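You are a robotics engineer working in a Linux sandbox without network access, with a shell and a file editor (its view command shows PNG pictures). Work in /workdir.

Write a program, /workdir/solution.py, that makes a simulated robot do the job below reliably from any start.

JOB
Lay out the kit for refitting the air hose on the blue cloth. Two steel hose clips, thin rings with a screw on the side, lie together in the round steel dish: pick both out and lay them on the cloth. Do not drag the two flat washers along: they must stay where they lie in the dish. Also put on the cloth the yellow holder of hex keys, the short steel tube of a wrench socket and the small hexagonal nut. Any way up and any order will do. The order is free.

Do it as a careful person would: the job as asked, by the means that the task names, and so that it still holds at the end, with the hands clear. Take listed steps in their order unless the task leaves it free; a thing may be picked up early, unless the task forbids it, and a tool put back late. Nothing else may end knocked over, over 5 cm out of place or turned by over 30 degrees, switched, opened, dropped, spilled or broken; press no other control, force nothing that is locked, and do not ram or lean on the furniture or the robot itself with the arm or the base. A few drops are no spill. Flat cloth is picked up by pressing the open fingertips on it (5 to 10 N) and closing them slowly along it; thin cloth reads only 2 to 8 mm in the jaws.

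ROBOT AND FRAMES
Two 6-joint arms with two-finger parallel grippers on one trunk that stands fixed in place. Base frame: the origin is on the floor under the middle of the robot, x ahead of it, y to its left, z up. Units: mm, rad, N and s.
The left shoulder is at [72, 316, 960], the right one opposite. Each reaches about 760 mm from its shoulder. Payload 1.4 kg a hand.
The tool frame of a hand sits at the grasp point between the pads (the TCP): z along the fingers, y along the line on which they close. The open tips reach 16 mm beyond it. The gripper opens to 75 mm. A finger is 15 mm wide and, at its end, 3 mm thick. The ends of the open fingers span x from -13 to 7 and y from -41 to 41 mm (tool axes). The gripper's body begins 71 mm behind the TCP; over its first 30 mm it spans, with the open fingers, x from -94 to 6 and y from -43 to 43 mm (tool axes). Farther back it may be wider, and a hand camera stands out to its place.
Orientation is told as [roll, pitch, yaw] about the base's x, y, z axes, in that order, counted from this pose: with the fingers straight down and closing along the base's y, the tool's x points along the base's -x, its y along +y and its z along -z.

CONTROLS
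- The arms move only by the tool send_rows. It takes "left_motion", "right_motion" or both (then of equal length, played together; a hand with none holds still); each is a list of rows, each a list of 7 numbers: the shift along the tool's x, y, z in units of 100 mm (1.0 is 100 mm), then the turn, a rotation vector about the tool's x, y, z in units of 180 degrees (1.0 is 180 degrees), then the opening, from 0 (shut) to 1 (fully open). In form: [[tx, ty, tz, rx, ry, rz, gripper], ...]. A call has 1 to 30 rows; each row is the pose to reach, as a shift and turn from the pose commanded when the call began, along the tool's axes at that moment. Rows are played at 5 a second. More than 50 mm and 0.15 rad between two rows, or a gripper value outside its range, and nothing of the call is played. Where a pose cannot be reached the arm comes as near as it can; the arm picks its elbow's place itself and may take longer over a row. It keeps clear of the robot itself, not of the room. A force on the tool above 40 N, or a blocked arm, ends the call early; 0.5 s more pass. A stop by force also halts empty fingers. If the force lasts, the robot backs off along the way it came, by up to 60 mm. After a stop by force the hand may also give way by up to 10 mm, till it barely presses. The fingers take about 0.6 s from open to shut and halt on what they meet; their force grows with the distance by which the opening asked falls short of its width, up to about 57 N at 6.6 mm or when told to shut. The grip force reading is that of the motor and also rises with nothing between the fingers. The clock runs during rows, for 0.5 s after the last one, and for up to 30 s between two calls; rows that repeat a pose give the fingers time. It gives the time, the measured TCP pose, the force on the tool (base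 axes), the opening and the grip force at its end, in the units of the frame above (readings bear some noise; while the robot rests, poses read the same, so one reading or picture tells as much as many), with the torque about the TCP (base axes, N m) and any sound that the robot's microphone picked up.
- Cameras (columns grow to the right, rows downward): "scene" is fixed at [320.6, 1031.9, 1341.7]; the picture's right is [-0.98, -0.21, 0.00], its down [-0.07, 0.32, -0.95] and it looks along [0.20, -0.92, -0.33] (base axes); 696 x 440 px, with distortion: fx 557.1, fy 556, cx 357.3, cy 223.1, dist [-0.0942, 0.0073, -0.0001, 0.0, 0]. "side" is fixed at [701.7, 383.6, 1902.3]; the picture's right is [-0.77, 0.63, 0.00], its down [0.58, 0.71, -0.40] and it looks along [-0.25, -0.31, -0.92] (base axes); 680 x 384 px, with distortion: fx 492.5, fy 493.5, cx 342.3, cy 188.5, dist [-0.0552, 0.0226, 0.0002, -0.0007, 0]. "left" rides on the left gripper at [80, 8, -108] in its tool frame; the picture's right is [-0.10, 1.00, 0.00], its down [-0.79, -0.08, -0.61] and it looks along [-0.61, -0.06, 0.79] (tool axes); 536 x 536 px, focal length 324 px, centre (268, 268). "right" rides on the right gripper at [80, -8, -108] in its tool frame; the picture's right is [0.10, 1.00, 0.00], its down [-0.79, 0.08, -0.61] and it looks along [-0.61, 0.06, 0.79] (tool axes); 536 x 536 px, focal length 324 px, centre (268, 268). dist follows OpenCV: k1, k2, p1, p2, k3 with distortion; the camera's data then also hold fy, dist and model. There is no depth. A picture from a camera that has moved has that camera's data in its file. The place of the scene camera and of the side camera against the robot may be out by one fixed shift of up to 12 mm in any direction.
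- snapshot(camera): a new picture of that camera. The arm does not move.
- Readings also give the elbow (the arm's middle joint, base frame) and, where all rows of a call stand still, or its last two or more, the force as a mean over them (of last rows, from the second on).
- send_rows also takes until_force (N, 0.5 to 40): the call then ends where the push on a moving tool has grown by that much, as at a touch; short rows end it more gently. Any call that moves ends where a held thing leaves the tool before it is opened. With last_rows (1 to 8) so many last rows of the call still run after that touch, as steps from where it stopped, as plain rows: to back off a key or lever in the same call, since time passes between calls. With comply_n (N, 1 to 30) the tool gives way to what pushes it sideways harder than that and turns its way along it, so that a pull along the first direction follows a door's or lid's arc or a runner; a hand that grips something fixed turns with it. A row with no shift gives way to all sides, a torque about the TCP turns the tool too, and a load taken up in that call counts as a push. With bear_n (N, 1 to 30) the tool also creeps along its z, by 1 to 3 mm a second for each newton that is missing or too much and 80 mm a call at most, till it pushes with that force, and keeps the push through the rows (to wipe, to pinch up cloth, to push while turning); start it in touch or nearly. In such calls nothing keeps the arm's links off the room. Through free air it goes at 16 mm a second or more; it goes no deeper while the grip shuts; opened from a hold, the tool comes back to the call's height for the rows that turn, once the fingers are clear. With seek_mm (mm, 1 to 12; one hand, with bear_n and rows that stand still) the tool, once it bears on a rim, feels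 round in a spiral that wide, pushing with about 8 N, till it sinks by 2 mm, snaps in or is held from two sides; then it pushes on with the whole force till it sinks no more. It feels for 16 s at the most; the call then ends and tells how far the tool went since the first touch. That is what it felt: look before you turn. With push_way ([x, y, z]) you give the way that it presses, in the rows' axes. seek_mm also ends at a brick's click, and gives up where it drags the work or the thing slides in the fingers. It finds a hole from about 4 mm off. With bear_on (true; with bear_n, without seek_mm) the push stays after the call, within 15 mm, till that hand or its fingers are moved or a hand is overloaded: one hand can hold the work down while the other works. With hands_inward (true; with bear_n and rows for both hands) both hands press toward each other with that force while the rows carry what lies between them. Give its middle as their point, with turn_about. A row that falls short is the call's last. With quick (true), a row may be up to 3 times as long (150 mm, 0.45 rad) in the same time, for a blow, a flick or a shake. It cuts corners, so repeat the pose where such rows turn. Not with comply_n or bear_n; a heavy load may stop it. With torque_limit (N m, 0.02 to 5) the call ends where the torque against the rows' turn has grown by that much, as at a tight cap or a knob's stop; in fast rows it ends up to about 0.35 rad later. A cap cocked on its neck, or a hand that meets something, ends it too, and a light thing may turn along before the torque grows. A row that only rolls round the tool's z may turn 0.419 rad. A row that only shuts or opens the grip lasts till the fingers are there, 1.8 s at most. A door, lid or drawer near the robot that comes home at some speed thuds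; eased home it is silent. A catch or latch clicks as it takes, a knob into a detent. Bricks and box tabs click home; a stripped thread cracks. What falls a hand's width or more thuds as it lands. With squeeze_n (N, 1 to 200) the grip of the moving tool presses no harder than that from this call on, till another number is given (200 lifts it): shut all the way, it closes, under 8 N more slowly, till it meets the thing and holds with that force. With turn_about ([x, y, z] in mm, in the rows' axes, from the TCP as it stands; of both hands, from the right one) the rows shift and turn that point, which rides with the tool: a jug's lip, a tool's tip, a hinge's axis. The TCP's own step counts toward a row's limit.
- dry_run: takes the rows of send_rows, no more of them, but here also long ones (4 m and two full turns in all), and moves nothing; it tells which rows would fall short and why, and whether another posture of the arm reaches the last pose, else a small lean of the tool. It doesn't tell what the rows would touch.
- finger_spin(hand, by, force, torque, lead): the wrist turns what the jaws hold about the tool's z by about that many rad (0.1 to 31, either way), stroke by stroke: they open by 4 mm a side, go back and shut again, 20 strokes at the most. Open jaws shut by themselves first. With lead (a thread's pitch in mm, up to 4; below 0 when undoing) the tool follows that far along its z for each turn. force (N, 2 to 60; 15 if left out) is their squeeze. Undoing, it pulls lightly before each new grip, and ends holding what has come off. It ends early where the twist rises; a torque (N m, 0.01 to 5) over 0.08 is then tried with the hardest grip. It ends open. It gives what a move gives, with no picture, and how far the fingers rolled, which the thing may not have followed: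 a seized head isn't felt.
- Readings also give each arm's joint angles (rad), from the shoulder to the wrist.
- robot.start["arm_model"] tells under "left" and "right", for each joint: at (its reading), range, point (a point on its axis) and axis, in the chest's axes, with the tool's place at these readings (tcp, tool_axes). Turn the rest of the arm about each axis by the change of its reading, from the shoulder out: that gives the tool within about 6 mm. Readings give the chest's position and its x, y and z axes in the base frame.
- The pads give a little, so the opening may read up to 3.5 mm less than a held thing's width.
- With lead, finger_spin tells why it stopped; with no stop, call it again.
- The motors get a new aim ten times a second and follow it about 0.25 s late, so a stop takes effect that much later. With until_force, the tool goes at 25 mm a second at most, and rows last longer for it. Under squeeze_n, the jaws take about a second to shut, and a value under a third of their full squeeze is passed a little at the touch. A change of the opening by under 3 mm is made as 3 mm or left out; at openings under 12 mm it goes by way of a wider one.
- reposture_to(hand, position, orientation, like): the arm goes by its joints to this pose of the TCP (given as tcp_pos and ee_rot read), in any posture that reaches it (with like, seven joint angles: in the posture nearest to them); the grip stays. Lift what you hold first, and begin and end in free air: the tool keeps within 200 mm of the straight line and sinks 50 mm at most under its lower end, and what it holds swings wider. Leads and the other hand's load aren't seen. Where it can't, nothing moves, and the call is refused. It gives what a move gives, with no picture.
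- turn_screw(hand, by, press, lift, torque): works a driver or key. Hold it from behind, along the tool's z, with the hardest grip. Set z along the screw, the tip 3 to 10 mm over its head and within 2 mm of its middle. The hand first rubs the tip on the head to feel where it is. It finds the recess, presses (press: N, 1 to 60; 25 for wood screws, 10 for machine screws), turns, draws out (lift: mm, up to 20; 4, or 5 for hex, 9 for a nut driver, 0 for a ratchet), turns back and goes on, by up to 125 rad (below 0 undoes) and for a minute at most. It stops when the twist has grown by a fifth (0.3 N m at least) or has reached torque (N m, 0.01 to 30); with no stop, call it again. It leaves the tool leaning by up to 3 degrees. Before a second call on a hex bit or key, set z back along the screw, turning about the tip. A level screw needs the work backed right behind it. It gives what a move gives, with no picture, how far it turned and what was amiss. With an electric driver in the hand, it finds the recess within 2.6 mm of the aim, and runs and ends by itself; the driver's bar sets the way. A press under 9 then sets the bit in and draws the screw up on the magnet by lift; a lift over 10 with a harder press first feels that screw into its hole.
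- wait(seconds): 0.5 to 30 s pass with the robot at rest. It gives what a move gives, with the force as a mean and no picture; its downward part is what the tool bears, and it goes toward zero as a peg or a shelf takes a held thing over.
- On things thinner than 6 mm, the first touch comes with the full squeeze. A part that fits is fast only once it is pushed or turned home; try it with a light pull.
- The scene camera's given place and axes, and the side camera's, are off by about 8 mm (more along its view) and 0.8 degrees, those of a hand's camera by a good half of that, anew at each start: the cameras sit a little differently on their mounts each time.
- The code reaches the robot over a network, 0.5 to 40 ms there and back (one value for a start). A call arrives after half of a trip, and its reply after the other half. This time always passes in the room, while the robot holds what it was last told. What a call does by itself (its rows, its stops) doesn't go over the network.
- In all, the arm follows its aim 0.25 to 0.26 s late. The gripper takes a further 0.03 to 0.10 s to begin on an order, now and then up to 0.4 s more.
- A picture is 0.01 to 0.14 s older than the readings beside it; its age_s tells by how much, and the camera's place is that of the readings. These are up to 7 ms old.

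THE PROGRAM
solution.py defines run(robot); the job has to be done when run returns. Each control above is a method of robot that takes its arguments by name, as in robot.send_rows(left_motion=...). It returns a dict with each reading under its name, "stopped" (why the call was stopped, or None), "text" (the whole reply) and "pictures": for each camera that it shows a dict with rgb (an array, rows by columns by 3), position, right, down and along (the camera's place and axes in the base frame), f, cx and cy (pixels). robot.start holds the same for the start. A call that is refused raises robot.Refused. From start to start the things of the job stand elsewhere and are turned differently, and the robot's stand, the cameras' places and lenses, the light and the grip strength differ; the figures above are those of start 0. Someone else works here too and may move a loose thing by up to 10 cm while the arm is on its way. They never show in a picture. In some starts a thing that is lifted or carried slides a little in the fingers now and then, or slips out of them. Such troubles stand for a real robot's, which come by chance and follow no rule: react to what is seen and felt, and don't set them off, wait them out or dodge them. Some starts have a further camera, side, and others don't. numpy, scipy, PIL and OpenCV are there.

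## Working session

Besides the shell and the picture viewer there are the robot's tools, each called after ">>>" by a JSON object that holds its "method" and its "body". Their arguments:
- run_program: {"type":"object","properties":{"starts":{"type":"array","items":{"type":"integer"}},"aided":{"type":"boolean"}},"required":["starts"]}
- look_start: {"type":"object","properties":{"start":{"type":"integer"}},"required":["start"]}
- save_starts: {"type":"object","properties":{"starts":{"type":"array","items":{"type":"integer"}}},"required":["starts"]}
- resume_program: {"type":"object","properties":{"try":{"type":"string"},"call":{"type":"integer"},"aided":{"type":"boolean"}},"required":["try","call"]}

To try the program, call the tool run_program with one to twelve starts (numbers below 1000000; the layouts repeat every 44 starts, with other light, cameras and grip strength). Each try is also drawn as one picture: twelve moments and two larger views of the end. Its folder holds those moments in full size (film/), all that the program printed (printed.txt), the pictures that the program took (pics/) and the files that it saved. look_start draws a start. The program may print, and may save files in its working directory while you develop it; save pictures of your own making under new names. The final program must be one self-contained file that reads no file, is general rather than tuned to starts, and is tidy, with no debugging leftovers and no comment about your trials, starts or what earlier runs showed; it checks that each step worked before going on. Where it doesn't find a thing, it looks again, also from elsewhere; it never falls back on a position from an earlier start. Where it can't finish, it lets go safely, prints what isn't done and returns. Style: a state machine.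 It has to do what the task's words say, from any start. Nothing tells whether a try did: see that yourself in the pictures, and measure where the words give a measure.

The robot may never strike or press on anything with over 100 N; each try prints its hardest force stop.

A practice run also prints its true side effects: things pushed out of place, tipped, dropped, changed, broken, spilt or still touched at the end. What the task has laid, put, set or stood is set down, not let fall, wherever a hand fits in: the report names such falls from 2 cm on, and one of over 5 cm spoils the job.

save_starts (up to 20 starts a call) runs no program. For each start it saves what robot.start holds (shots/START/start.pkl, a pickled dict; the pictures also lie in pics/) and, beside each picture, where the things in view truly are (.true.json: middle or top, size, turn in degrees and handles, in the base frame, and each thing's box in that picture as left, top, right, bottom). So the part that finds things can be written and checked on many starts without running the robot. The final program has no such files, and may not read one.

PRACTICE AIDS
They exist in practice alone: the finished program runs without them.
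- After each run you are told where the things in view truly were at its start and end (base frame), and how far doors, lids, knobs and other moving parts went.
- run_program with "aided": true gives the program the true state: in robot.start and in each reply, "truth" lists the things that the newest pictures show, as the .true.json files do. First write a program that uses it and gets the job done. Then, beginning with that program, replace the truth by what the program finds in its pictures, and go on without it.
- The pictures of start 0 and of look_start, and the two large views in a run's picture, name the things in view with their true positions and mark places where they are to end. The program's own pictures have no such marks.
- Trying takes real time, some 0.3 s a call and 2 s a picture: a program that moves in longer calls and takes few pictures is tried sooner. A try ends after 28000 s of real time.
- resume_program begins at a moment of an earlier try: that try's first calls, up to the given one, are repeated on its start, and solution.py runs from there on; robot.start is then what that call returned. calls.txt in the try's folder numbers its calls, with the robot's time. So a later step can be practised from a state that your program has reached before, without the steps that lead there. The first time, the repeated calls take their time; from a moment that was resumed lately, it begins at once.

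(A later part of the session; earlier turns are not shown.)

```bash
cd /workdir && python3 build.py final && cp solution.py final_d.py && cp -r src src_036 && cat src/a_core.py src/b_arm.py src/c_view.py
```

```text
1605 lines
"""Lays two hose clips, the hex key holder, a socket and a nut on the blue cloth, and leaves the washers in their dish.

Things are found by matching their shapes in the hand cameras' pictures; heights are felt with the fingertips.
Job is the state machine:

    start > find_cloth > find_dish > choose > search, prepare or finish
    prepare > approach > hover > descend > grip > lift > carry > set_down > let_go > check_cloth > choose
    finish > report

A step that fails leads to retreat or put_back, and the thing is then looked for anew. Units: mm, rad, N.
"""
from collections import namedtuple
from copy import copy
from functools import cached_property, lru_cache
from itertools import product

import cv2
import numpy as np
from scipy.optimize import least_squares
from scipy.spatial.transform import Rotation

BENCH_Z, BENCH_FRONT = 880.0, 280.0
FINGERTIP_REACH = 690.0
FULL_OPENING = 75.0
GENTLE_SQUEEZE, FULL_SQUEEZE = 4.0, 200.0
TIP = np.array([6.0, 0.0, 16.0])
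CAMERA, CAMERA_TILT = np.array([80.0, 0.0, -108.0]) - TIP, 0.657
FINGERS_DOWN = np.diag([-1.0, 1.0, -1.0])
FINGER = np.array([[[x, y, z] for x in (0, -depth) for y in (0, thick)]
                   for z, depth, thick in ((0, 13, 3), (-22, 26, 7), (-55, 50, 22), (-72, 60, 26))], float)
UP = np.array([0.0, 0.0, 1.0])
rad = np.radians


# Geometry and arms

def turn(rotation_vector):
    return Rotation.from_rotvec(rotation_vector).as_matrix()


def turn_between(a, b):
    """The rotation vector, in a's own axes, that takes the axes a to b."""
    return Rotation.from_matrix(a.T @ b).as_rotvec()


def hand_axes(yaw, lean, roll=0.0):
    """Tool axes of a hand that faces yaw, leans forward by lean and is rolled about its heading."""
    angles = np.stack(np.broadcast_arrays(yaw, roll, -np.asarray(lean)), -1)
    return Rotation.from_euler("ZXY", angles).as_matrix() @ FINGERS_DOWN


def heading(angle):
    angle = np.asarray(angle, float)
    return np.stack([np.cos(angle), np.sin(angle), np.zeros_like(angle)], -1)


def dot(a, b):
    return np.sum(a * b, axis=-1)


def norm(a):
    return np.linalg.norm(a, axis=-1)


class Kinematics:
    """Closed-form joint angles of one arm; a pose is a fingertip place and the tool's axes."""

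    def __init__(self, start, side):
        model = start["arm_model"][side]
        real = [i for i, axis in enumerate(model["axis"]) if any(axis)]
        chest = np.array(start["chest axes"]).T
        points = np.array(model["point"])[real] @ chest.T + start["chest position"]
        axes = np.array(model["axis"])[real] @ chest.T
        tool = Rotation.from_matrix(chest @ np.array(model["tool_axes"]).T).as_matrix()
        tip = chest @ model["tcp"] + start["chest position"] + tool @ TIP
        wrist = points[5] + axes[5] * dot(points[4] - points[5], axes[5])
        self.base = np.array([points[0][0], points[0][1], points[1][2]])
        self.wrist_in_tool = tool.T @ (wrist - tip)
        self.shoulder_out = norm(points[1] - self.base)
        self.links = norm(np.diff([points[1], points[2], points[3], wrist], axis=0))
        angles, own_axes, _ = self.solve(tip, tool)
        ends = np.array(model["range"])[real] - np.array(model["at"])[real, None]
        self.limits = np.sort(angles[:, None] + ends * np.sign(dot(own_axes, axes))[:, None], axis=1)
        self.limits[2, 0] = 0.0

    def solve(self, tip, tool):
        """Joint angles (the elbow's is 0 when stretched), joint axes and points on those axes."""
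        upper, fore, last = self.links
        wrist = tip + tool @ self.wrist_in_tool
        away = wrist - self.base
        swing = np.arctan2(away[..., 1], away[..., 0])
        out, across = heading(swing), heading(swing + np.pi / 2)
        x, y, z = np.moveaxis(tool, -1, 0)
        pitch = np.arctan2(dot(z, out), z[..., 2]) % (2 * np.pi)
        link = out * np.sin(pitch)[..., None] + UP * np.cos(pitch)[..., None]
        shoulder = self.base + out * self.shoulder_out
        span = wrist - last * link - shoulder
        bend = np.arccos(np.clip((dot(span, span) - upper**2 - fore**2) / (2 * upper * fore), -1, 1))
        rise = np.arctan2(dot(span, out), span[..., 2]) - np.arctan2(fore * np.sin(bend), upper + fore * np.cos(bend))
        elbow = shoulder + upper * (out * np.sin(rise)[..., None] + UP * np.cos(rise)[..., None])
        fifth = np.cross(across, link)
        angles = [swing, rise, bend, pitch - rise - bend, -np.arcsin(np.clip(dot(z, across), -1, 1)),
                  np.arctan2(-dot(fifth, y), dot(fifth, x))]
        axes = np.broadcast_arrays(UP, across, across, across, fifth, z)
        points = np.broadcast_arrays(self.base, shoulder, elbow, shoulder + span, wrist, wrist)
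        return np.stack(angles, -1), np.stack(axes, -2), np.stack(points, -2)

    def jacobian(self, tip, tool):
        """Shift (rows 0-2) and turn (rows 3-5) of the fingertips for each error: three shifts, six joint angles."""
        _, axes, points = self.solve(tip, tool)
        joints = np.swapaxes(np.concatenate([np.cross(axes, tip[..., None, :] - points), axes], -1), -1, -2)
        return np.concatenate([np.broadcast_to(np.eye(6, 3), (*joints.shape[:-1], 3)), joints], -1)

    def bearing(self, place):
        away = np.asarray(place) - self.base
        return np.arctan2(away[..., 1], away[..., 0])


def angles_of(tool, near_yaw):
    """Yaw (the one nearest to near_yaw), lean and roll of the tool's axes."""
    yaw, roll, back = Rotation.from_matrix(tool @ FINGERS_DOWN).as_euler("ZXY")
    return np.array([near_yaw + (yaw - near_yaw + np.pi) % (2 * np.pi) - np.pi, -back, roll])


class Arm(Kinematics):
    """One arm. Its poses are [x, y, z, yaw, lean, roll] of the fingertips, corrected by what its camera saw."""

    def __init__(self, robot, side):
        super().__init__(robot.start, side)
        self.robot, self.side = robot, side
        self.reading = robot.start
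        self.errors = np.zeros(9)
        self.opening = FULL_OPENING
        self.command, self.adrift = self.read_pose(), False
        self.camera_shift = np.zeros(3)
        self.white = np.ones(3)
        self.outward = 1 if side == "left" else -1

    def read_pose(self):
        tool = Rotation.from_euler("xyz", self.reading[self.side + "_ee_rot"]).as_matrix() @ FINGERS_DOWN
        return self.reading[self.side + "_tcp_pos"] + tool @ TIP, tool

    def as_read(self, pose):
        """The fingertip place and tool axes that the readings show when the hand truly has that pose."""
        tip, tool = guess = pose[..., :3], hand_axes(*pose[..., 3:].T)
        for _ in range(2):
            error = self.jacobian(*guess) @ self.errors
            guess = tip - error[..., :3], turn(-error[..., 3:]) @ tool
        return guess

    def as_pose(self, tip, tool):
        error = self.jacobian(tip, tool) @ self.errors
        return np.r_[tip + error[:3], angles_of(turn(error[3:]) @ tool, self.bearing(tip))]

    def bend_at(self, pose):
        """How far the elbow is bent in a pose; 0 if the pose is out of reach."""
        angles = self.solve(*self.as_read(pose))[0]
        return angles[..., 2] * ((angles > self.limits[:, 0] + 0.08) & (angles < self.limits[:, 1] - 0.08)).all(-1)

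    def within_reach(self, pose, least_bend=rad(14)):
        """The pose, or else the nearest that the arm reaches by drawing in and leaning, or by straightening its wrist."""
        bearing = self.bearing(pose[:3])
        inward = np.r_[-150 * heading(bearing), 0, rad(30), 0]
        straighter = np.r_[0, 0, 0, [bearing, rad(30), 0] - pose[3:]]
        poses = pose + np.array([share * way for share in np.linspace(0, 1, 76) for way in (inward, straighter)])
        return poses[np.argmax(self.bend_at(poses) > least_bend)]

    @property
    def pose(self):
        return self.as_pose(*self.read_pose())

    @property
    def aim(self):
        return self.as_pose(*self.command)

    @property
    def width(self):
        return self.reading[self.side + "_grip_width"]

    @property
    def squeeze(self):
        return self.reading[self.side + "_gripper_force"]

    def play(self, poses, **options):
        """Sends poses (as read) as rows; False if the call was stopped or refused."""
        for first in range(0, len(poses), 30):
            tip0, tool0 = self.command
            rows = [[*(tool0.T @ (tip - tool @ TIP - tip0) + TIP) / 100, *turn_between(tool0, tool) / np.pi,
                     self.opening / FULL_OPENING] for tip, tool in poses[first:first + 30]]
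            try:
                self.reading = self.robot.send_rows(**{self.side + "_motion": np.array(rows).tolist()}, **options)
            except self.robot.Refused:
                return False
            self.command = poses[first:first + 30][-1]
            if self.reading["stopped"]:
                self.command = self.read_pose()
                return False
            (tip, tool), (aimed_tip, aimed_tool) = self.read_pose(), self.command
            astray = norm(tip - aimed_tip) > 40 or norm(turn_between(tool, aimed_tool)) > rad(8)
            self.adrift |= astray or "out of reach" in self.reading["text"]
        return True

    def anchor(self):
        """After a pose that it fell short of, the robot's own command is unknown: this sets it anew, in free air."""
        tip, tool = command = self.as_read(self.within_reach(self.pose))
        try:
            self.reading = self.robot.reposture_to(
                hand=self.side, position=(tip - tool @ TIP).tolist(), like=self.reading[self.side + "_joint angles"],
                orientation=Rotation.from_matrix(tool @ FINGERS_DOWN).as_euler("xyz").tolist())
        except self.robot.Refused:
            self.command = self.read_pose()
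        else:
            self.command, self.adrift = self.read_pose() if self.reading["stopped"] else command, False

    def move(self, *waypoints, step=30.0, rest=1):
        """Goes through the waypoints in straight lines, by at most step mm a row, and rests for some rows."""
        poses, here = [], self.aim
        for there in map(self.within_reach, waypoints):
            rows = max(1, np.ceil(norm(there[:3] - here[:3]) / step), np.ceil(np.abs(there[3:] - here[3:]).sum() / 0.13))
            poses += [self.as_read(here + (there - here) * k / rows) for k in range(1, int(rows) + 1)]
            here = there
        return self.play(poses + poses[-1:] * rest)

    def travel(self, *waypoints, **options):
        """A move that ends in free air, where it can be made good if it falls short."""
        arrived = self.move(*waypoints, **options)
        if arrived and self.adrift:
            self.anchor()
            return self.move(waypoints[-1], **options)
        return arrived

    def shift(self, by, **options):
        return self.move(self.aim + np.r_[by, 0, 0, 0], **options)

    def feel_down(self, place, patience, deepest=20.0):
        """Sinks over a place in short steps until the fingertips stop following; False if they meet nothing.

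        Near the place's height, falling behind by patience mm counts as a touch; higher up it takes more.
        """
        behind, following = 0.0, False
        while self.pose[2] > place[2] - deepest:
            before = self.pose[:3]
            height = before[2] - place[2]
            step = np.r_[np.clip(0.6 * (place - before)[:2], -2, 2) * (behind < 3), -np.clip(height / 3, 2.5, 6)]
            if not self.shift(step, rest=0):
                return False
            short = self.pose[:3] - before - step
            behind = behind + norm(short) if short[2] > -0.6 * step[2] else 0.0
            following |= behind == 0
            if behind > (20 if not following else patience if height < 6 else 9):
                return self.shift(UP * min(behind, 8) * 0.8, rest=0)
        return False

    def lag(self):
        """The shift by which sag and friction keep the fingertips off their aim."""
        return np.r_[(self.aim - self.pose)[:3], 0, 0, 0]

    def relaxed(self):
        """The aim at which the arm strains in no direction; rising from it, the fingertips do not slide back."""
        return np.r_[self.pose[:2], max(self.pose[2], self.aim[2]), self.pose[3:]]

    def ease_off(self):
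        """Lifts until the fingertips are just free, so that they do not drag the cloth as they open."""
        touching = self.pose[2]
        self.move(self.relaxed(), rest=0)
        for _ in range(12):
            if self.pose[2] > touching + 1.0 or not self.shift(UP * 2.0, rest=0):
                break

    def rise(self, height, aside=np.zeros(3)):
        start = self.relaxed()
        return self.move(start, *(start + np.r_[aside + UP * z, 0, 0, 0] for z in (norm(aside), height)), step=8)

    def shut(self):
        """Closes the fingers slowly, so that nothing is flicked away, and then takes a firm hold."""
        self.opening = 0.0
        for squeeze in (GENTLE_SQUEEZE, FULL_SQUEEZE):
            self.play([self.command] * 5, squeeze_n=squeeze)

    def set_opening(self, opening):
        self.opening = float(np.clip(opening, 0, FULL_OPENING))
        return self.play([self.command] * 4)

    def park(self):
        yaw = self.outward * rad(40)
        self.opening = FULL_OPENING
        return self.travel(np.r_[self.base + heading(yaw) * 270 + UP * 80, yaw, rad(15), 0])

    def view_pose(self, target, distance, lean, swing):
        """A pose from which the camera sees the target, clear of the fingers, from about that distance and side."""
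        for share, extra, lean_now in product((1, 0.8, 0.6, 0), range(0, 400, 20), np.arange(lean, rad(45), rad(2))):
            yaw = self.bearing(target) + share * swing
            sight = hand_axes(yaw, lean_now) @ (CAMERA + distance * np.array([-0.28, 0, 0.96]))
            if self.bend_at(pose := np.r_[target - heading(yaw) * extra - sight, yaw, lean_now, 0]) > rad(38):
                return pose
        return self.aim


# Pictures

class View:
    """A hand camera's picture, with the place that the arm's present calibration gives it."""

    def __init__(self, arm, picture):
        self.arm, self.rgb, self.width = arm, picture["rgb"], arm.width
        self.focal, self.centre = picture["f"], np.array([picture["cx"], picture["cy"]]) - 0.5
        self.read_tip, self.read_tool = arm.read_pose()
        self.jacobian = arm.jacobian(self.read_tip, self.read_tool)
        self.mount_place = self.read_tool.T @ (picture["position"] - self.read_tip)
        self.mount_axes = self.read_tool.T @ np.array([picture[k] for k in ("right", "down", "along")]).T
        self.locate()

    def locate(self):
        error = self.jacobian @ self.arm.errors
        self.tip, self.tool = self.read_tip + error[:3], turn(error[3:]) @ self.read_tool
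        self.place = self.tip + self.tool @ (self.mount_place + self.arm.camera_shift)
        self.axes = self.tool @ self.mount_axes

    def project(self, points):
        local = (points - self.place) @ self.axes
        return local[..., :2] / np.maximum(local[..., 2:], 1.0) * self.focal + self.centre

    def rays(self, pixels):
        flat = (pixels - self.centre) / self.focal
        return np.concatenate([flat, np.ones_like(flat[..., :1])], -1) @ self.axes.T

    def on_plane(self, pixels, height):
        rays = self.rays(pixels)
        return self.place + rays * ((height - self.place[2]) / np.minimum(rays[..., 2], -1e-3))[..., None]

    @cached_property
    def clear(self):
        """1 where the hand's own fingers and body do not hide the room."""
        mask = np.ones(self.rgb.shape[:2], np.uint8)
        for side in (-1, 1):
            for part in (FINGER[:2], FINGER[1:]):
                corners = (part.reshape(-1, 3) + [0, self.width / 2, 0]) * [1, side, 1]
                pixels = self.project(self.tip + corners @ self.tool.T)
                cv2.fillConvexPoly(mask, cv2.convexHull(np.round(pixels).astype(np.int32)), 0)
        mask[int(self.project(self.tip + self.tool @ FINGER[-1, 0])[1]):] = 0
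        return cv2.erode(mask, np.ones((7, 7), np.uint8), borderValue=0)

    @property
    def hues(self):
        """How blue and how yellow each pixel is, with the bench taken as grey."""
        red, green, blue = cv2.split(cv2.GaussianBlur(self.rgb / self.arm.white, (0, 0), 0.8).astype(np.float32))
        return (blue - red) / (blue + red + 40), (np.minimum(red, green) - blue) / (np.minimum(red, green) + blue + 40)

    @cached_property
    def slope(self):
        """The brightness gradient as complex numbers, in units of what counts as a clear edge."""
        grey = np.log(cv2.GaussianBlur(self.rgb.mean(2, dtype=np.float32), (0, 0), 0.8) + 30)
        slope = (cv2.Scharr(grey, -1, 1, 0) + 1j * cv2.Scharr(grey, -1, 0, 1)) / 32
        return (slope / (0.01 + 2 * np.median(np.abs(slope[:250]))) * self.clear).astype(np.complex64)

    @lru_cache(maxsize=9)
    def edges(self, blur, thin=False):
        """Per pixel: the edge's direction without sign (doubled angle) and with sign. Thin edges leave out shading."""
        signed = self.slope / np.sqrt(np.abs(self.slope)**2 + 1)
        field = np.dstack([signed**2, signed]).view(np.float32)
        if not thin:
            return cv2.GaussianBlur(field, (0, 0), blur)
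        ridges = cv2.Canny(*(np.int16(100 * part) for part in (self.slope.real, self.slope.imag)), 40, 80, L2gradient=True)
        field = cv2.GaussianBlur(field * (ridges[..., None] > 0), (0, 0), blur) * 2.5 * blur
        return field / np.maximum(1, norm(field[..., :2]))[..., None]

    def without(self, things, shift=0.0):
        """A copy of the view, from a place corrected by shift, that is blind to the edges of those things."""
        view = copy(self)
        view.place, view.clear = self.place + shift, self.clear.copy()
        for thing in things:
            points = thing.place + thing.edges(view.place - thing.place)[:, :3] @ thing.rest.tilt.T
            pieces = np.stack([points[:-1], points[1:]], 1)[norm(np.diff(points, axis=0)) < 8]
            cv2.polylines(view.clear, np.round(view.project(pieces)).astype(np.int32), False, 0, 4)
        view.slope = self.slope * view.clear
        return view

    @cached_property
    def busy(self):
        """How rich in edges the surroundings of each pixel are, 0 to 1."""
        strength = np.abs(self.slope)**2
        return cv2.GaussianBlur(strength / (strength + 4), (0, 0), 5)

    @cached_property
    def spots(self):
        """Pixels at which something stands out from the bench."""
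        peaks = (self.busy == cv2.dilate(self.busy, np.ones((15, 15)))) & (self.busy > 0.04)
        return np.argwhere(peaks)[:, ::-1].astype(float)

    def patches(self, mask, least_area):
        """Outlines (pixels) of a mask's patches, each with a flag for the points that no finger or border cuts."""
        mask = cv2.morphologyEx(mask.astype(np.uint8) & self.clear, cv2.MORPH_OPEN, np.ones((3, 3), np.uint8))
        inner = cv2.erode(self.clear, np.ones((5, 5), np.uint8))
        outlines = [c[:, 0] for c in cv2.findContours(mask, cv2.RETR_EXTERNAL, cv2.CHAIN_APPROX_NONE)[0]
                    if cv2.contourArea(c) >= least_area]
        return [(c.astype(float), inner[c[:, 1], c[:, 0]] > 0) for c in outlines]


def white_point(views):
    """The camera's colour cast, from the bench that fills most of its pictures."""
    pixels = np.vstack([v.rgb[:200:4, ::4].reshape(-1, 3) for v in views]).astype(float)
    pixels = pixels[(pixels.min(1) > 50) & (pixels.max(1) < 240)]
    return np.median(pixels / pixels.mean(1, keepdims=True), axis=0)


def sample(image, pixels):
    """The image's values at sub-pixel places, 0 outside of it."""
    flat = pixels.reshape(-1, 2).astype(np.float32)
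    spare = -len(flat) % 1024
    grid = np.pad(flat, ((0, spare), (0, 0))).reshape(-1, 1024, 2)
    values = cv2.remap(image, grid, None, cv2.INTER_LINEAR)
    return values.reshape(-1, *image.shape[2:])[:len(flat)].reshape(*pixels.shape[:-1], *image.shape[2:])


def find_fingertips(views):
    """Pixels of the two open fingers' tips, and how clearly they stand out (0 to 1)."""
    view = views[0]
    grey = np.percentile([v.rgb.mean(2) for v in views], 70, axis=0).astype(np.float32)
    grey = np.log(cv2.GaussianBlur(grey, (0, 0), 0.7) + 10)
    tips, scores = [], []
    for side in (-1, 1):
        outline = np.array([[-12, 0, 0], [0, 0, 0], [0, 2.9, 0], [1, 6, -20]]) + [0, view.width / 2, 0]
        outline = view.project(view.tip + (outline * [1, side, 1]) @ view.tool.T)
        spots, normals = [], []
        for a, b, count in zip(outline, outline[1:], (10, 6, 12)):
            spots += list(np.linspace(a, b, count))
            normals += [1.2 * np.array([b[1] - a[1], a[0] - b[0]]) / norm(b - a) * side] * count
        shift = np.zeros(2)
        for reach, step in ((60, 0.7), (2, 0.2)):
            shifts = shift + grid(reach, step)
            pixels = spots + shifts[:, None]
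            score = np.tanh((sample(grey, pixels + normals) - sample(grey, pixels - normals)) / 0.8).mean(1)
            shift = shifts[score.argmax()]
        tips.append(outline[1:3].mean(0) + shift)
        scores.append(score.max())
    return np.array(tips), min(scores)


def camera_shift(view, tips):
    """How far the camera truly sits from its given place on the hand (tool axes), told by the fingertips."""
    rays = view.rays(tips) @ view.tool
    ranges = np.linalg.lstsq(np.c_[-rays[0], rays[1]], [0, view.width + 2.9, 0], rcond=None)[0]
    return -(rays * ranges[:, None]).mean(0) - view.mount_place
```

```bash
cd /workdir && cat src/d_cloth.py src/e_shapes.py; (python3 -m pyflakes solution.py 2>&1 || true) | head
```

```text
# The cloth, which also serves to calibrate the arms

CLOTH_SIDE, CLOTH_TOP = 200.0, 2.0
ERROR_SIZES = np.r_[3, 3, 3, rad([1, 1.5, 2, 3, 3, 3])]


def cloth_corners(cloth):
    """Corners of the cloth at [x, y, yaw]."""
    centre = np.array([cloth[0], cloth[1], BENCH_Z + CLOTH_TOP])
    return centre + heading(cloth[2] + rad([45, 135, 225, 315])) * CLOTH_SIDE / np.sqrt(2)


def cloth_margin(cloth, points):
    """How far each set of points stays inside the cloth's edges."""
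    local = (points[..., :2] - cloth[:2]) @ turn(UP * cloth[2])[:2, :2]
    return CLOTH_SIDE / 2 - np.abs(local).max((-1, -2))


def cloth_outline(view):
    """The free border (pixels) of the largest light blue patch that could be the cloth, and its bounding rectangle."""
    best, best_area = None, 5000
    for outline, free in view.patches(view.hues[0] > 0.12, 1200):
        points = view.on_plane(outline, BENCH_Z).astype(np.float32)[:, :2].copy()
        centre, size, yaw = cv2.minAreaRect(points)
        area = cv2.contourArea(points)
        on_bench = CLOTH_SIDE / 2 < centre[0] - BENCH_FRONT < 620
        if area > best_area and max(size) < 2.2 * CLOTH_SIDE and on_bench and free.sum() > 60:
            best, best_area = (outline[free][::6], np.r_[centre, rad(yaw)], area * free.mean()**2), area
    return best


def inside_by(view, pixels, corners):
    """How many pixels each of the pixels lies inside the picture of a convex polygon."""
    local = (corners - view.place) @ view.axes
    normals = np.cross(local, np.roll(local, -1, 0))
    normals *= (np.sign(normals @ local.mean(0)) / norm(normals[:, :2]))[:, None]
    return (np.c_[pixels - view.centre, np.full(len(pixels), view.focal)] @ normals.T).min(1)


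def robust_fit(misfit, start, prior=lambda x: x, scales=(30, 6, 1.5)):
    """Least squares on misfits in pixels, which heeds the large ones less and less."""
    x = np.array(start, float)
    for scale in scales:
        def residuals(x):
            miss = misfit(x)
            return np.r_[np.sign(miss) * np.sqrt(np.log1p((miss / scale)**2)) * scale / 3, prior(x)]
        x = least_squares(residuals, x, max_nfev=25).x
    return x, np.median(np.abs(misfit(x)))


def calibrate(arms, views):
    """Fits the arms' reading errors so that all views show one flat square cloth. Returns that cloth."""
    seen = [(view, *found) for view in views if (found := cloth_outline(view))]
    if not seen:
        return None
    first = max(seen, key=lambda s: s[3])[2]
    seen = [(view, pixels) for view, pixels, box, _ in seen if norm(box[:2] - first[:2]) < CLOTH_SIDE]

    def apply(x):
        for k, arm in enumerate(arms):
            arm.errors = x[3 + 9 * k:12 + 9 * k] * ERROR_SIZES
        return first + x[:3] * [40, 40, 0.3]

    def misfit(x):
        corners = cloth_corners(apply(x))
        for view in views:
            view.locate()
        return np.concatenate([inside_by(view, pixels, corners) + 0.5 for view, pixels in seen])

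    def prior(x):
        return np.r_[x, np.ravel([view.tip[:2] - view.read_tip[:2] for view in views]) / 12]

    x, miss = robust_fit(misfit, np.zeros(3 + 9 * len(arms)), prior)
    misfit(x)
    return apply(x) if miss < 3 else None


def refit_cloth(view, cloth):
    """The cloth as one more view shows it, near where it was or else wherever it now lies."""
    found = cloth_outline(view)
    if found is None:
        return cloth
    size = np.array([10, 10, 0.05])
    for first in (cloth, found[1]):
        x, miss = robust_fit(lambda x: inside_by(view, found[0], cloth_corners(first + x * size)) + 0.5, np.zeros(3))
        if miss < 4:
            return first + x * size
    return cloth


# Matching shapes

def arc(radius, height, count, first=0.0, sweep=2 * np.pi, dark_inside=False):
    """Edge samples [point, tangent, dark on the left] along a level circle."""
    angles = first + sweep * (np.arange(count) + 0.5) / count
    return np.c_[radius * heading(angles) + UP * height, heading(angles + np.pi / 2), np.full(count, dark_inside)]


def line(a, b, count, dark_inside=False):
    points = a + (b - a) * (np.arange(count)[:, None] + 0.5) / count
    return np.c_[points, np.tile([*(b - a) / norm(b - a), dark_inside], (count, 1))]


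def tube(radius, low, high, eye):
    """The edges of an upright cylinder that are seen from the eye."""
    toward = np.arctan2(eye[1], eye[0])
    half = np.arccos(min(1.0, radius / norm(eye[:2])))
    sides = [line(side + UP * low, side + UP * high, 10) for side in radius * heading([toward - half, toward + half])]
    ends = [arc(radius, z, 20) if open_to_view else arc(radius, z, 10, toward - half, 2 * half)
            for z, open_to_view in ((low, eye[2] < low), (high, eye[2] > high))]
    return np.vstack(sides + ends)


def match(view, edges, axes, places, blur, thin=False):
    """How well (0 to 1) the picture shows a shape's edges of six directions, at each of some neighbouring places."""
    middle = places[len(places) // 2]
    samples = edges((view.place - middle) @ axes)
    points = samples[:, :3] @ axes.T
    ahead = points + 0.1 * samples[:, 3:6] @ axes.T
    normals = (view.project(middle + ahead) - view.project(middle + points)) @ [1j, -1]
    normals /= np.abs(normals) + 1e-9
    wanted = np.where(samples[:, 6:] > 0, np.c_[0 * normals, normals], np.c_[normals**2, 0 * normals]).view(float)
    shares = np.cos(np.angle(normals)[:, None] - rad(np.arange(0, 180, 30)))**4
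    pixels = view.project(places[:, None] + points)
    weights = (wanted[..., None] * shares[:, None]).reshape(-1, 6)
    found = sample(view.edges(blur, thin), pixels).reshape(len(places), -1) @ weights
    return found / np.maximum(sample(view.clear, pixels) @ shares, 0.7 * shares.sum(0))


def steps(reach, step):
    return np.arange(-round(reach / step), round(reach / step) + 1) * step


def grid(reach, step):
    return np.stack(np.meshgrid(steps(reach, step), steps(reach, step)), -1).reshape(-1, 2)


def search(view, edges, tilt, place, reach, yaws, depth):
    """Score, place and yaw of the best match within reach of a place, and within depth of its height.

    The score is that of the least well shown direction, so that a straight edge does not pass for a thing.
    """
    scale = view.focal / norm(place - view.place)
    rise_per_pixel = (view.place - place)[2] / (scale * norm(edges(view.place - place)[:, :3]).max())
    reach, step = reach * scale, max(1.5, reach * scale / 12)
    while True:
        pixels = view.project(place) + grid(reach, step)
        places = np.vstack([view.on_plane(pixels, place[2] + rise) for rise in steps(depth, step * rise_per_pixel)])
        blur = 2.5 if step > 2.5 else 1.3 if step > 0.9 else 0.7
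        scores = np.array([match(view, edges, turn(UP * yaw) @ tilt, places, blur) for yaw in yaws])
        k, n = np.unravel_index(scores.mean(2).argmax(), scores.shape[:2])
        if step < 0.4:
            return scores[k, n].min(), places[n], yaws[k]
        if len(yaws) > 1:
            yaws = yaws[k] + (yaws[1] - yaws[0]) * np.array([-0.5, 0, 0.5])
        place, reach, depth, step = places[n], step, min(depth, step * rise_per_pixel), step / 2


def search_leaning(views, edges, feet):
    """Score, place and tilt of the ring that best fits all the views, as it stands or leans on one of the feet."""
    def best(slants, places, blur):
        table = []
        for tilt in turn(np.c_[slants, np.zeros(len(slants))]):
            sights = np.array([view.place - places for view in views])
            facing = np.minimum(1, np.abs(sights @ tilt[:, 2]) / norm(sights) / 0.4)
            found = np.array([match(view, edges, tilt, places, blur, True).mean(1) for view in views])
            table.append((facing * found).sum(0) / np.maximum(facing.sum(0), 2.2))
        k, n = np.unravel_index(np.argmax(table), (len(slants), len(places)))
        return table[k][n], places[n], slants[k]

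    def refined(guess):
        for step, blur in ((1.5, 3.0), (0.8, 1.3), (0.5, 1.3)):
            nearby = guess[1] + np.array(list(product(steps(2, 1), repeat=3))) * step
            guess = best(guess[2] + grid(1, 1) * step / 12, nearby, blur)
        return guess

    reach, guesses = norm(edges(UP)[:, :2]).max(), []
    for slant in grid(rad(90), rad(18)):
        if norm(slant) < rad(95):
            heights = reach * np.sin(norm(slant)) + 5 * np.cos(norm(slant)) + np.array([1, 5, 9])
            for part in np.array_split(feet, 3):
                guesses.append(best(slant[None], np.vstack([part + UP * height for height in heights]), 3.0))
    guesses.sort(key=lambda guess: -guess[0])
    return max(map(refined, guesses[:40]), key=lambda guess: guess[0] - 0.03 * norm(guess[2]))
python3.13: No module named pyflakes
```

```bash
cd /workdir && cat src/f_things.py src/g_plan.py
```

```text
# The things

STANDING, LYING = np.eye(3), turn([0, np.pi / 2, 0])
ANY_YAW = rad(np.arange(0, 360, 10))
TOPPLED_DOUBT = 0.08
Rest = namedtuple("Rest", "tilt middle yaws")
Wall = namedtuple("Wall", "a b inner outer top")


class Thing:
    """A thing as last seen: its middle, its yaw, the side it rests on and how well the picture matched."""
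    name, rests, radius = "", (), 0.0
    sure, reach, depth_error = 0.5, 12.0, 8.0
    opening, held_width, slack, nudge, rolls = 0.0, (0.0, 0.0), 4.0, 0.0, (0.0,)

    def __init__(self, score, place, yaw, rest):
        self.score, self.place, self.yaw, self.rest = score, np.array(place, float), yaw, rest

    @classmethod
    def find(cls, view, foot, reach, depth=0.0, rests=None):
        """The best match near a point of the surface that the thing would rest on."""
        return max((cls.fit(view, foot, reach, depth, rest) for rest in rests or cls.rests), key=lambda thing: thing.score)

    @classmethod
    def fit(cls, view, foot, reach, depth, rest):
        score, place, yaw = search(view, cls.edges, rest.tilt, foot + UP * rest.middle, reach, rest.yaws, depth)
        return cls(score - TOPPLED_DOUBT * (rest is not cls.rests[0]), place, yaw, rest)

    @classmethod
    def hints(cls, view):
        """Pixels near which the thing may be."""
        return view.spots

    @property
    def foot(self):
        return self.place - UP * self.rest.middle

    @property
    def top(self):
        return self.place[2] + self.rest.middle

    @property
    def upright(self):
        return self.rest is self.rests[0]

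    def moved(self, shift, spin=0.0):
        return type(self)(self.score, self.place + shift, self.yaw + spin, self.rest)

    def lies_like(self, other):
        return norm(self.place - other.place) < 35

    def walls(self):
        """The room it takes: from inner to outer around the line from a to b, up to top."""
        return [Wall(self.place, self.place, -np.inf, self.radius, self.top)]

    def outline(self):
        """Points all round its foot."""
        points = np.vstack([end + heading(ANY_YAW[::3]) * wall.outer for wall in self.walls()[:2] for end in wall[:2]])
        points[:, 2] = self.foot[2]
        return points

    def grips(self):
        """Ways to take it: the point between the fingers (from its middle), the hand's yaw and a cost."""
        return [(np.zeros(3), self.yaw + yaw, 0.0) for yaw in self.grip_yaws()]

    def gripped(self, hand_yaw):
        """The thing as it lies once the fingers have shut on it."""
        return self


class Nut(Thing):
    name, radius = "hexagonal nut", 10.0
    rests = (Rest(STANDING, 4.0, rad([0, 20, 40])),
             Rest(LYING @ turn(UP * rad(30)), 8.3, rad(np.arange(0, 360, 20))))
    sure, depth_error = 0.32, 12.0
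    opening, held_width = 42.0, (4.0, 22.0)

    @staticmethod
    def edges(eye):
        corners = heading(rad(np.arange(0, 420, 60))) * 9.8
        facing = dot(heading(rad(np.arange(30, 390, 60))), eye) > 8 + 0.1 * norm(eye)
        edges = [arc(4, 3.9 * np.sign(eye[2]), 14, dark_inside=eye[2] > 0)]
        for a, b, front, before in zip(corners, corners[1:], facing, np.roll(facing, 1)):
            edges += [line(a + UP * z, b + UP * z, 4) for z in (-3.3, 3.3) if front or z * eye[2] > 0]
            edges += [line(a - UP * 3.3, a + UP * 3.3, 2)] * bool(front or before)
        return np.vstack(edges)

    def grip_yaws(self):
        return ANY_YAW[::6] if self.upright else ANY_YAW[::9]


class Socket(Thing):
    name, radius = "wrench socket", 14.0
    rests = (Rest(STANDING, 14.0, (0.0,)), Rest(LYING, 9.1, rad(np.arange(0, 360, 15))))
    sure, depth_error = 0.24, 10.0
    opening, held_width = 44.0, (12.0, 32.0)

    @staticmethod
    def edges(eye):
        groove = arc(9.1, -4.1, 8, np.arctan2(eye[1], eye[0]) - 1.2, 2.4)
        mouth = [arc(6.6, 14, 14, dark_inside=True)] if eye[2] > 14 else []
        return np.vstack([tube(9.1, -14.1, 13.4, eye), groove, *mouth])

    def walls(self):
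        along = heading(self.yaw) * (0 if self.upright else 7)
        return [Wall(self.place - along, self.place + along, -np.inf, 10.0, self.top)]

    def grip_yaws(self):
        return ANY_YAW if self.upright else ANY_YAW[::9]


class Clip(Thing):
    """Its middle is the ring's, and its yaw points to the screw. After a fall it may rest at any tilt or height."""
    name, radius, ring = "hose clip", 29.0, 20.1
    rests = (Rest(STANDING, 6.0, (0.0,)), *(Rest(turn(heading(yaw) * np.pi / 2), 28.0, (0.0,)) for yaw in ANY_YAW[:18:2]))
    sure, reach, depth_error = 0.3, 26.0, 6.5
    held_width, nudge = (0.3, 14.0), 2.5

    @classmethod
    def edges(cls, eye):
        return np.vstack([arc(cls.ring, 4.5, 44), arc(cls.ring, -5, 30)])

    @classmethod
    def find_leaning(cls, views, feet, support):
        """The best match of any tilt. Till its screw is seen, that is taken to be on the low side."""
        score, place, slant = search_leaning(views, lambda eye: cls.edges(eye)[::2], feet)
        rest = Rest(turn([*slant, 0]), place[2] - support(place)[2], (0.0,))
        if norm(slant) < rad(10) and rest.middle < 10:
            return cls(score, place, 0.0, cls.rests[0])
        return cls(score, place, np.arctan2(-slant[0], slant[1]), rest)

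    @property
    def steepness(self):
        return norm(self.rest.tilt[:2, 2])

    @property
    def raised(self):
        return self.rest.middle - self.ring * self.steepness > 9

    @property
    def opening(self):
        return 17.0 + 15.0 * self.steepness

    def around(self, angle):
        """Directions in the ring's plane."""
        return heading(angle) @ self.rest.tilt.T

    def find_screw(self, view, walls):
        """Turns the clip toward the strongest contrast beside its ring that other things do not account for."""
        screw = np.array([[x, y, z] for x in (24, 26, 28) for y in range(-8, 11, 3) for z in (-2, 1.5, 5)])
        pixels = view.project(self.place + screw @ turn(np.outer(-ANY_YAW, UP)) @ self.rest.tilt.T)
        strength = np.abs(view.slope)
        contrast = sample(strength / (strength + 10), pixels)
        behind = np.stack([view.on_plane(pixels, self.foot[2] + height) for height in (0.5, 2.5, 5, 8)], -2)
        contrast = np.where(gap(behind, walls) < 1.5, np.minimum(contrast, np.median(contrast)), contrast)
        self.yaw = ANY_YAW[contrast.mean(1).argmax()]

    def walls(self):
        middle, along = self.place + self.around(self.yaw) * 24, self.around(self.yaw + np.pi / 2) * 11
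        screw = Wall(middle - along, middle + along, -np.inf, 5.0, middle[2] + abs(along[2]) + 6)
        if self.upright:
            return [Wall(self.place, self.place, self.ring - 1, self.ring + 1, self.top), screw]
        across = self.rest.tilt[:, 2] * 5
        band = [Wall(point - across, point + across, -np.inf, 1.0, point[2] + abs(across[2]))
                for point in self.place + self.around(ANY_YAW) * self.ring]
        return [Wall(self.place, self.place, -np.inf, self.ring + 1, self.top), screw, *band]

    def grips(self):
        """The ring's wall is pinched, with one finger inside; a leaning ring also by its edges, or high up."""
        if self.upright:
            return [(heading(yaw + side) * (self.ring - 1), yaw, 0.0) for yaw in ANY_YAW for side in (-np.pi / 2, np.pi / 2)]
        grips = []
        for angle, half, skew in product(ANY_YAW[::2], (0, np.pi), steps(30, 15)):
            point, tangent = self.around(angle) * self.ring, self.around(angle + np.pi / 2 + half)
            yaw, cost = np.arctan2(tangent[1], tangent[0]) + rad(skew), (skew / 15)**2 + 6 * tangent[2]**2
            height = point[2] + self.rest.middle - 8 - 3 * self.steepness
            if not self.raised:
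                grips.append((point * [1, 1, 0], yaw, cost))
            if self.raised or height > 5:
                grips.append((np.r_[point[:2], max(height, 2)], yaw, cost + 3))
        return grips


class SpannedClip(Clip):
    """A clip that is taken from outside, across the level diameter of its ring."""
    opening, held_width, nudge = 64.0, (34.0, 58.0), 0.0

    def grips(self):
        level = np.abs(heading(ANY_YAW + np.pi / 2) @ self.rest.tilt[:, 2]) < 0.18
        return [(UP * max(0.0, self.rest.middle - 14), yaw, 0.0) for yaw in ANY_YAW[level]]


class Washer(Thing):
    name, radius = "washer", 12.0
    rests = (Rest(STANDING, 1.5, (0.0,)),)
    sure = 0.42
    circles = (arc(11.8, 1.3, 24), arc(6.2, 1.3, 14))

    @classmethod
    def edges(cls, eye):
        return np.vstack(cls.circles)

    @classmethod
    def fit(cls, view, foot, reach, depth, rest):
        """Rim and hole count alike, and only as sharp edges, so that shading inside a clip is not taken for a washer."""
        washer = super().fit(view, foot, reach, depth, rest)
        washer.score = np.mean([match(view, lambda eye: circle, rest.tilt, washer.place[None], 1.3, thin=True)
                                for circle in cls.circles])
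        return washer


class Dish(Thing):
    name, radius, floor_radius, floor_height = "steel dish", 76.0, 62.7, 14.0
    rests = (Rest(STANDING, 21.0, (0.0,)),)
    sure, reach = 0.36, 45.0

    @classmethod
    def edges(cls, eye):
        far_side = np.arctan2(eye[1], eye[0]) + rad(65)
        return np.vstack([arc(74, 20, 72), arc(cls.floor_radius, cls.floor_height - 21, 48, far_side, rad(230))])

    @property
    def floor(self):
        return self.foot + UP * self.floor_height

    def holds(self, place):
        return norm((place - self.place)[:2]) < self.floor_radius

    def floor_points(self):
        return [self.floor + [x, y, 0] for x, y in grid(45, 15) if np.hypot(x, y) < 52]

    def rim_points(self):
        return [self.place + heading(yaw) * radius + UP * 19 for radius in (65, 73, 81) for yaw in rad(np.arange(0, 360, 3))]

    def walls(self):
        return [Wall(self.place, self.place, self.floor_radius + 3 * k, self.radius, self.top - 9 * (2 - k)) for k in range(3)]


class Holder(Thing):
    name, radius = "holder of hex keys", 55.0
    rests = (Rest(STANDING, 14.0, ()), Rest(turn([np.pi / 2, 0, 0]), 18.0, ()))
    sure, reach, depth_error = 0.33, 20.0, 14.0
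    opening, held_width, slack = 62.0, (22.0, 54.0), 15.0
    rolls = rad([0, -10, 10, -18, 18, -25, 25])
    corners = np.array([[x, y, z] for x in (-52, 52) for y in (-18, 18) for z in (-13.5, 13.5)])

    @staticmethod
    def yellow(view):
        return view.patches(view.hues[1] > 0.16, 30)

    @classmethod
    def hints(cls, view):
        return [outline.mean(0) for outline, _ in cls.yellow(view) if len(outline) > 60]

    @classmethod
    def find(cls, view, foot, reach, depth=0.0, rests=None):
        """Fits a box to the yellow near that point: both must reach equally far in every direction of the picture."""
        patches = [(outline, free) for outline, free in cls.yellow(view)
                   if norm(view.on_plane(outline.mean(0), foot[2] + 14) - foot) < reach + cls.radius]
        if not patches:
            return cls(0.0, foot, 0.0, cls.rests[0])
        pixels, free = (np.concatenate(part) for part in zip(*patches))
        ways = heading(ANY_YAW)[:, :2].T
        extent = (pixels @ ways).max(0)
        whole = ~((pixels[~free] @ ways) > extent - 3).any(0)

        def fitted(rest, yaw):
            def holder(x):
                place = view.on_plane(pixels.mean(0), foot[2] + rest.middle + x[3] * depth) + [x[0], x[1], 0]
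                return cls(0.0, place, x[2], rest)

            def misfit(x):
                box = holder(x).place + cls.corners @ (turn(UP * x[2]) @ rest.tilt).T
                beyond = (view.project(box) @ ways).max(0) - extent - 0.5
                return np.where(whole, beyond, np.minimum(beyond, 0))

            x = least_squares(lambda x: np.r_[misfit(x), 3 * x[3]], [0, 0, yaw, 0], loss="soft_l1", max_nfev=30).x
            found = holder(x)
            miss = np.abs(misfit(x)).mean() * norm(found.place - view.place) / view.focal
            found.score = min(1.0, whole.mean() / 0.6) / (1 + miss / 2)
            return found

        return max((fitted(rest, yaw) for rest in rests or cls.rests for yaw in rad([0, 45, 90, 135])),
                   key=lambda thing: thing.score + TOPPLED_DOUBT * thing.upright)

    def lies_like(self, other):
        return super().lies_like(other) and abs(np.sin(self.yaw - other.yaw)) < 0.25

    def walls(self):
        along = heading(self.yaw) * 40
        return [Wall(self.place - along, self.place + along, -np.inf, 18.5 if self.upright else 15.0, self.top)]

    def grips(self):
        return [(heading(self.yaw) * along, self.yaw + half + rad(skew), (along / 14)**2 + (skew / 10)**2)
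                for along in steps(30, 10) for half in (0, np.pi) for skew in steps(14, 7)]

    def gripped(self, hand_yaw):
        return self.moved(0.0, hand_yaw - self.yaw)


# Planning

LEANS = rad(np.arange(14, 51, 3))
HOVER, TOUCH_GAP, DRAG_LENGTH = 45.0, 2.5, 70.0
CARRY_HEIGHTS = np.arange(28.0, 90.0, 4.0)
BETWEEN_ARMS = np.array([450.0, 0.0, 0.0])
RELAY_COST, HIDDEN_COST = 9.0, 4.0
Grip = namedtuple("Grip", "offset yaw lean roll")
Plan = namedtuple("Plan", "cost arm grip spot drag")


def hand_points(opening):
    """Points on the fingers and on the camera, in tool axes from the fingertips."""
    levels = np.array([0, 7, 14, 22, 33, 44, 55, 72])
    depths, thicknesses = (np.interp(levels, -FINGER[:, 3, 2], size) for size in (FINGER[:, 3, 0], FINGER[:, 3, 1]))
    fingers = [[x * depth, side * (opening / 2 + y * thickness), -level]
               for level, depth, thickness in zip(levels, depths, thicknesses)
               for x in (0, 0.5, 1) for y in (0, 1) for side in (-1, 1)]
    box = np.array([[x, y, z] for x in (-18, 18) for y in (-26, -9, 9, 26) for z in (0, -24)])
    return np.vstack([fingers, CAMERA + box @ turn([0, -CAMERA_TILT, 0]).T])


def hand_at(poses, opening):
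    return poses[:, None, :3] + hand_points(opening) @ np.swapaxes(hand_axes(*poses[:, 3:].T), 1, 2)


def backed_off(pose, distance):
    return pose - np.r_[hand_axes(*pose[3:])[:, 2] * distance, 0, 0, 0]


def riding(points, pose, poses):
    """Where points that the hand holds at one pose come to be at others, if only its place and yaw change."""
    return poses[:, None, :3] + (points - pose[:3]) @ np.swapaxes(turn(np.outer(poses[:, 3] - pose[3], UP)), 1, 2)


def gap(points, walls):
    """The least distance between the walls and each set of points."""
    least = np.full(points.shape[:-2], 100.0)
    for a, b, inner, outer, top in walls:
        span, away = (b - a)[:2], points[..., :2] - a[:2]
        distance = norm(away - np.clip(away @ span / (span @ span + 1e-9), 0, 1)[..., None] * span)
        least = np.minimum(least, np.maximum(np.maximum(inner - distance, distance - outer), points[..., 2] - top).min(-1))
    return least


def sight_gap(places, ways, walls):
    """How near the walls come to each line of sight that leads up from a place."""
    rising = (ways / ways[..., 2:])[..., None, :] * np.linspace(0, 45, 24)[:, None]
    return gap(places[..., None, :] + rising, walls)


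def shortfall(value, wanted, least):
    """A cost that grows from 0 to 4 as a value drops from wanted to least, and is endless below that."""
    return np.where(value < least, np.inf, 4 * (np.maximum(wanted - value, 0) / (wanted - least))**2)


def off_bearing(arm, place, yaw):
    return (yaw - arm.bearing(place) + np.pi) % (2 * np.pi) - np.pi


def lean_cost(lean):
    return ((lean - rad(20)) / rad(10))**2


def pose_costs(arm, poses, opening, walls, least_bend):
    """How hard it is for the arm to come down to each pose; a nearly straight elbow makes it sway."""
    if not len(poses):
        return np.zeros(0)
    costs = shortfall(arm.bend_at(poses), rad(52), least_bend) + 0.5 * off_bearing(arm, poses[:, :3], poses[:, 3])**2
    costs[arm.bend_at(poses + [0, 0, HOVER, 0, 0, 0]) < least_bend - rad(10)] = np.inf
    able = np.isfinite(costs)
    if able.any():
        costs[able] += 2 * shortfall(gap(hand_at(poses[able], opening), walls), 14, 2)
    return costs


def grip_pose(arm, thing, grip):
    """The pose in which the lower fingertip is on the surface and the pads are at the grip's point."""
    tip = thing.foot + grip.offset - heading(grip.yaw) * (9 - 11.5 * grip.lean)
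    tip[2] += TOUCH_GAP + abs(np.sin(grip.roll)) * np.cos(grip.lean) * (thing.opening / 2 + 3)
    return np.r_[tip, arm.bearing(tip) + off_bearing(arm, tip, grip.yaw), grip.lean, grip.roll]


def way_out(thing, walls):
    """A small shift that takes the thing away from its nearest neighbours."""
    ways = heading(ANY_YAW)
    return thing.nudge * ways[gap(thing.outline() + 5 * ways[:, None], walls).argmax()]


def best_grip(arm, thing, lean, walls, failed_yaws):
    """The fingers are set off a little, so that in closing they draw the thing away from its neighbours."""
    aside = way_out(thing, walls)
    options = [(Grip(offset + aside, yaw, lean, roll), cost + (roll / rad(12))**2)
               for offset, yaw, cost in thing.grips() for roll in thing.rolls]
    poses = np.array([grip_pose(arm, thing, grip) for grip, _ in options])
    costs = pose_costs(arm, poses, thing.opening, walls + thing.walls()[1:], rad(30)) + [cost for _, cost in options]
    costs += 1.5 * (np.cos(poses[:, 3:4] - failed_yaws) > 0.95).sum(1)
    return costs.min(), options[costs.argmin()][0]


def best_spot(arms, thing, grip, area, walls):
    """A pose that suits the arms and lays the thing well inside a cloth-sized area, in sight and apart from others."""
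    start = grip_pose(arms[0], thing, grip)
    tips = grid(CLOTH_SIDE / 2, 10) @ turn(UP * area[2]).T[:2] + [*area[:2], BENCH_Z + CLOTH_TOP]
    poses = np.vstack([np.c_[tips, arms[0].bearing(tips) + swing, np.tile([grip.lean, 0], (len(tips), 1))]
                       for swing in rad(np.arange(-60, 61, 15))])
    outlines = riding(thing.gripped(grip.yaw).outline(), np.r_[start[:2], thing.foot[2], start[3:]], poses)
    costs = shortfall(cloth_margin(area, outlines), 26, 8) + norm(poses[:, :2] - start[:2]) / 150
    able = np.isfinite(costs)
    costs[able] += shortfall(gap(outlines[able], walls), 24, 7)
    middles = outlines[able].mean(1) + UP * thing.rest.middle
    costs[able] += HIDDEN_COST * (sight_gap(middles, 0.5 * UP - heading(arms[0].bearing(middles)), walls) < 4)
    for arm in arms:
        able = np.isfinite(costs)
        costs[able] += pose_costs(arm, poses[able], thing.opening, walls, rad(37))
    return costs.min(), poses[costs.argmin()]


def best_plan(arms, thing, cloth, walls, partners, failed_yaws):
    """The easiest way to take the thing and lay it down with one lean of the hand, or None.

    It goes to the cloth; where that is a long stretch, it first goes to a place that all the partners reach.
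    """
    best = Plan(np.inf, None, None, None, False)
    far_off = cloth_margin(BETWEEN_ARMS, thing.place[None]) < 0
    for relay in (False, True)[:1 + far_off]:
        for arm in arms:
            others = [other for other in partners if relay and other is not arm]
            for lean in LEANS:
                cost, grip = best_grip(arm, thing, lean, walls, failed_yaws)
                cost += lean_cost(lean) + RELAY_COST * relay
                if cost < best.cost:
                    more, spot = best_spot([arm, *others], thing, grip, BETWEEN_ARMS if relay else cloth, walls)
                    best = min(best, Plan(cost + more, arm, grip, spot, False), key=lambda plan: plan.cost)
    return best if best.arm else None


def best_drag(arms, thing, cloth, walls):
    """The easiest way to set the shut fingers on top of a long thing and draw it nearer, or None."""
    best = Plan(np.inf, None, None, None, True)
    for arm in arms:
        yaw = arm.bearing(thing.place)
        for swerve in rad([0, -25, 25, -50, 50]):
            shift = -heading(yaw + swerve) * DRAG_LENGTH
            swept = np.vstack([thing.outline() + shift * share for share in (0.5, 1)])
            if gap(swept, walls) < 5 or cloth_margin(cloth, swept[:, None]).max() > -5:
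                continue
            for lean, along in product(LEANS + rad(9), steps(40, 20)):
                grip = Grip(heading(thing.yaw) * along + UP * 2 * thing.rest.middle, yaw, lean, 0.0)
                poses = grip_pose(arm, thing, grip) + np.outer([0, 1], np.r_[shift, 0, 0, 0])
                cost = pose_costs(arm, poses, 0, walls, rad(26)).sum()
                cost += lean_cost(lean) / 2 + (along / 25)**2 + 9 * swerve**2
                best = min(best, Plan(cost, arm, grip, poses[1], True), key=lambda plan: plan.cost)
    return best if best.arm else None


def carry_path(arm, thing, start, goal, walls):
    """Waypoints that keep the held thing low, and lead round other things rather than over them."""
    best_cost, best = np.inf, None
    share = np.linspace(0, 1, 17)[:, None]
    aside = np.r_[np.cross(UP, goal[:3] - start[:3]) / (norm((goal - start)[:2]) + 1), 0, 0, 0]
    for bulge in steps(150, 30):
        poses = start + (goal - start) * share + aside * bulge * np.sin(np.pi * share)
        points = np.concatenate([hand_at(poses, thing.opening), riding(thing.outline(), start, poses)], axis=1)
        blocked = np.array([gap(points + UP * height, walls) < 16 for height in CARRY_HEIGHTS[:-1]])
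        heights = np.pad(CARRY_HEIGHTS[blocked.sum(0)], 1, mode="edge")
        poses[:, 2] += np.max([heights[:-2], heights[1:-1], heights[2:]], axis=0)
        beyond = arm.bend_at(poses) < rad(22)
        cost = poses[:, 2].max() + norm(np.diff(poses[:, :2], axis=0)).sum() / 8 + 100 * beyond.sum()
        if cost < best_cost:
            best_cost, best = cost, poses
    return best
```

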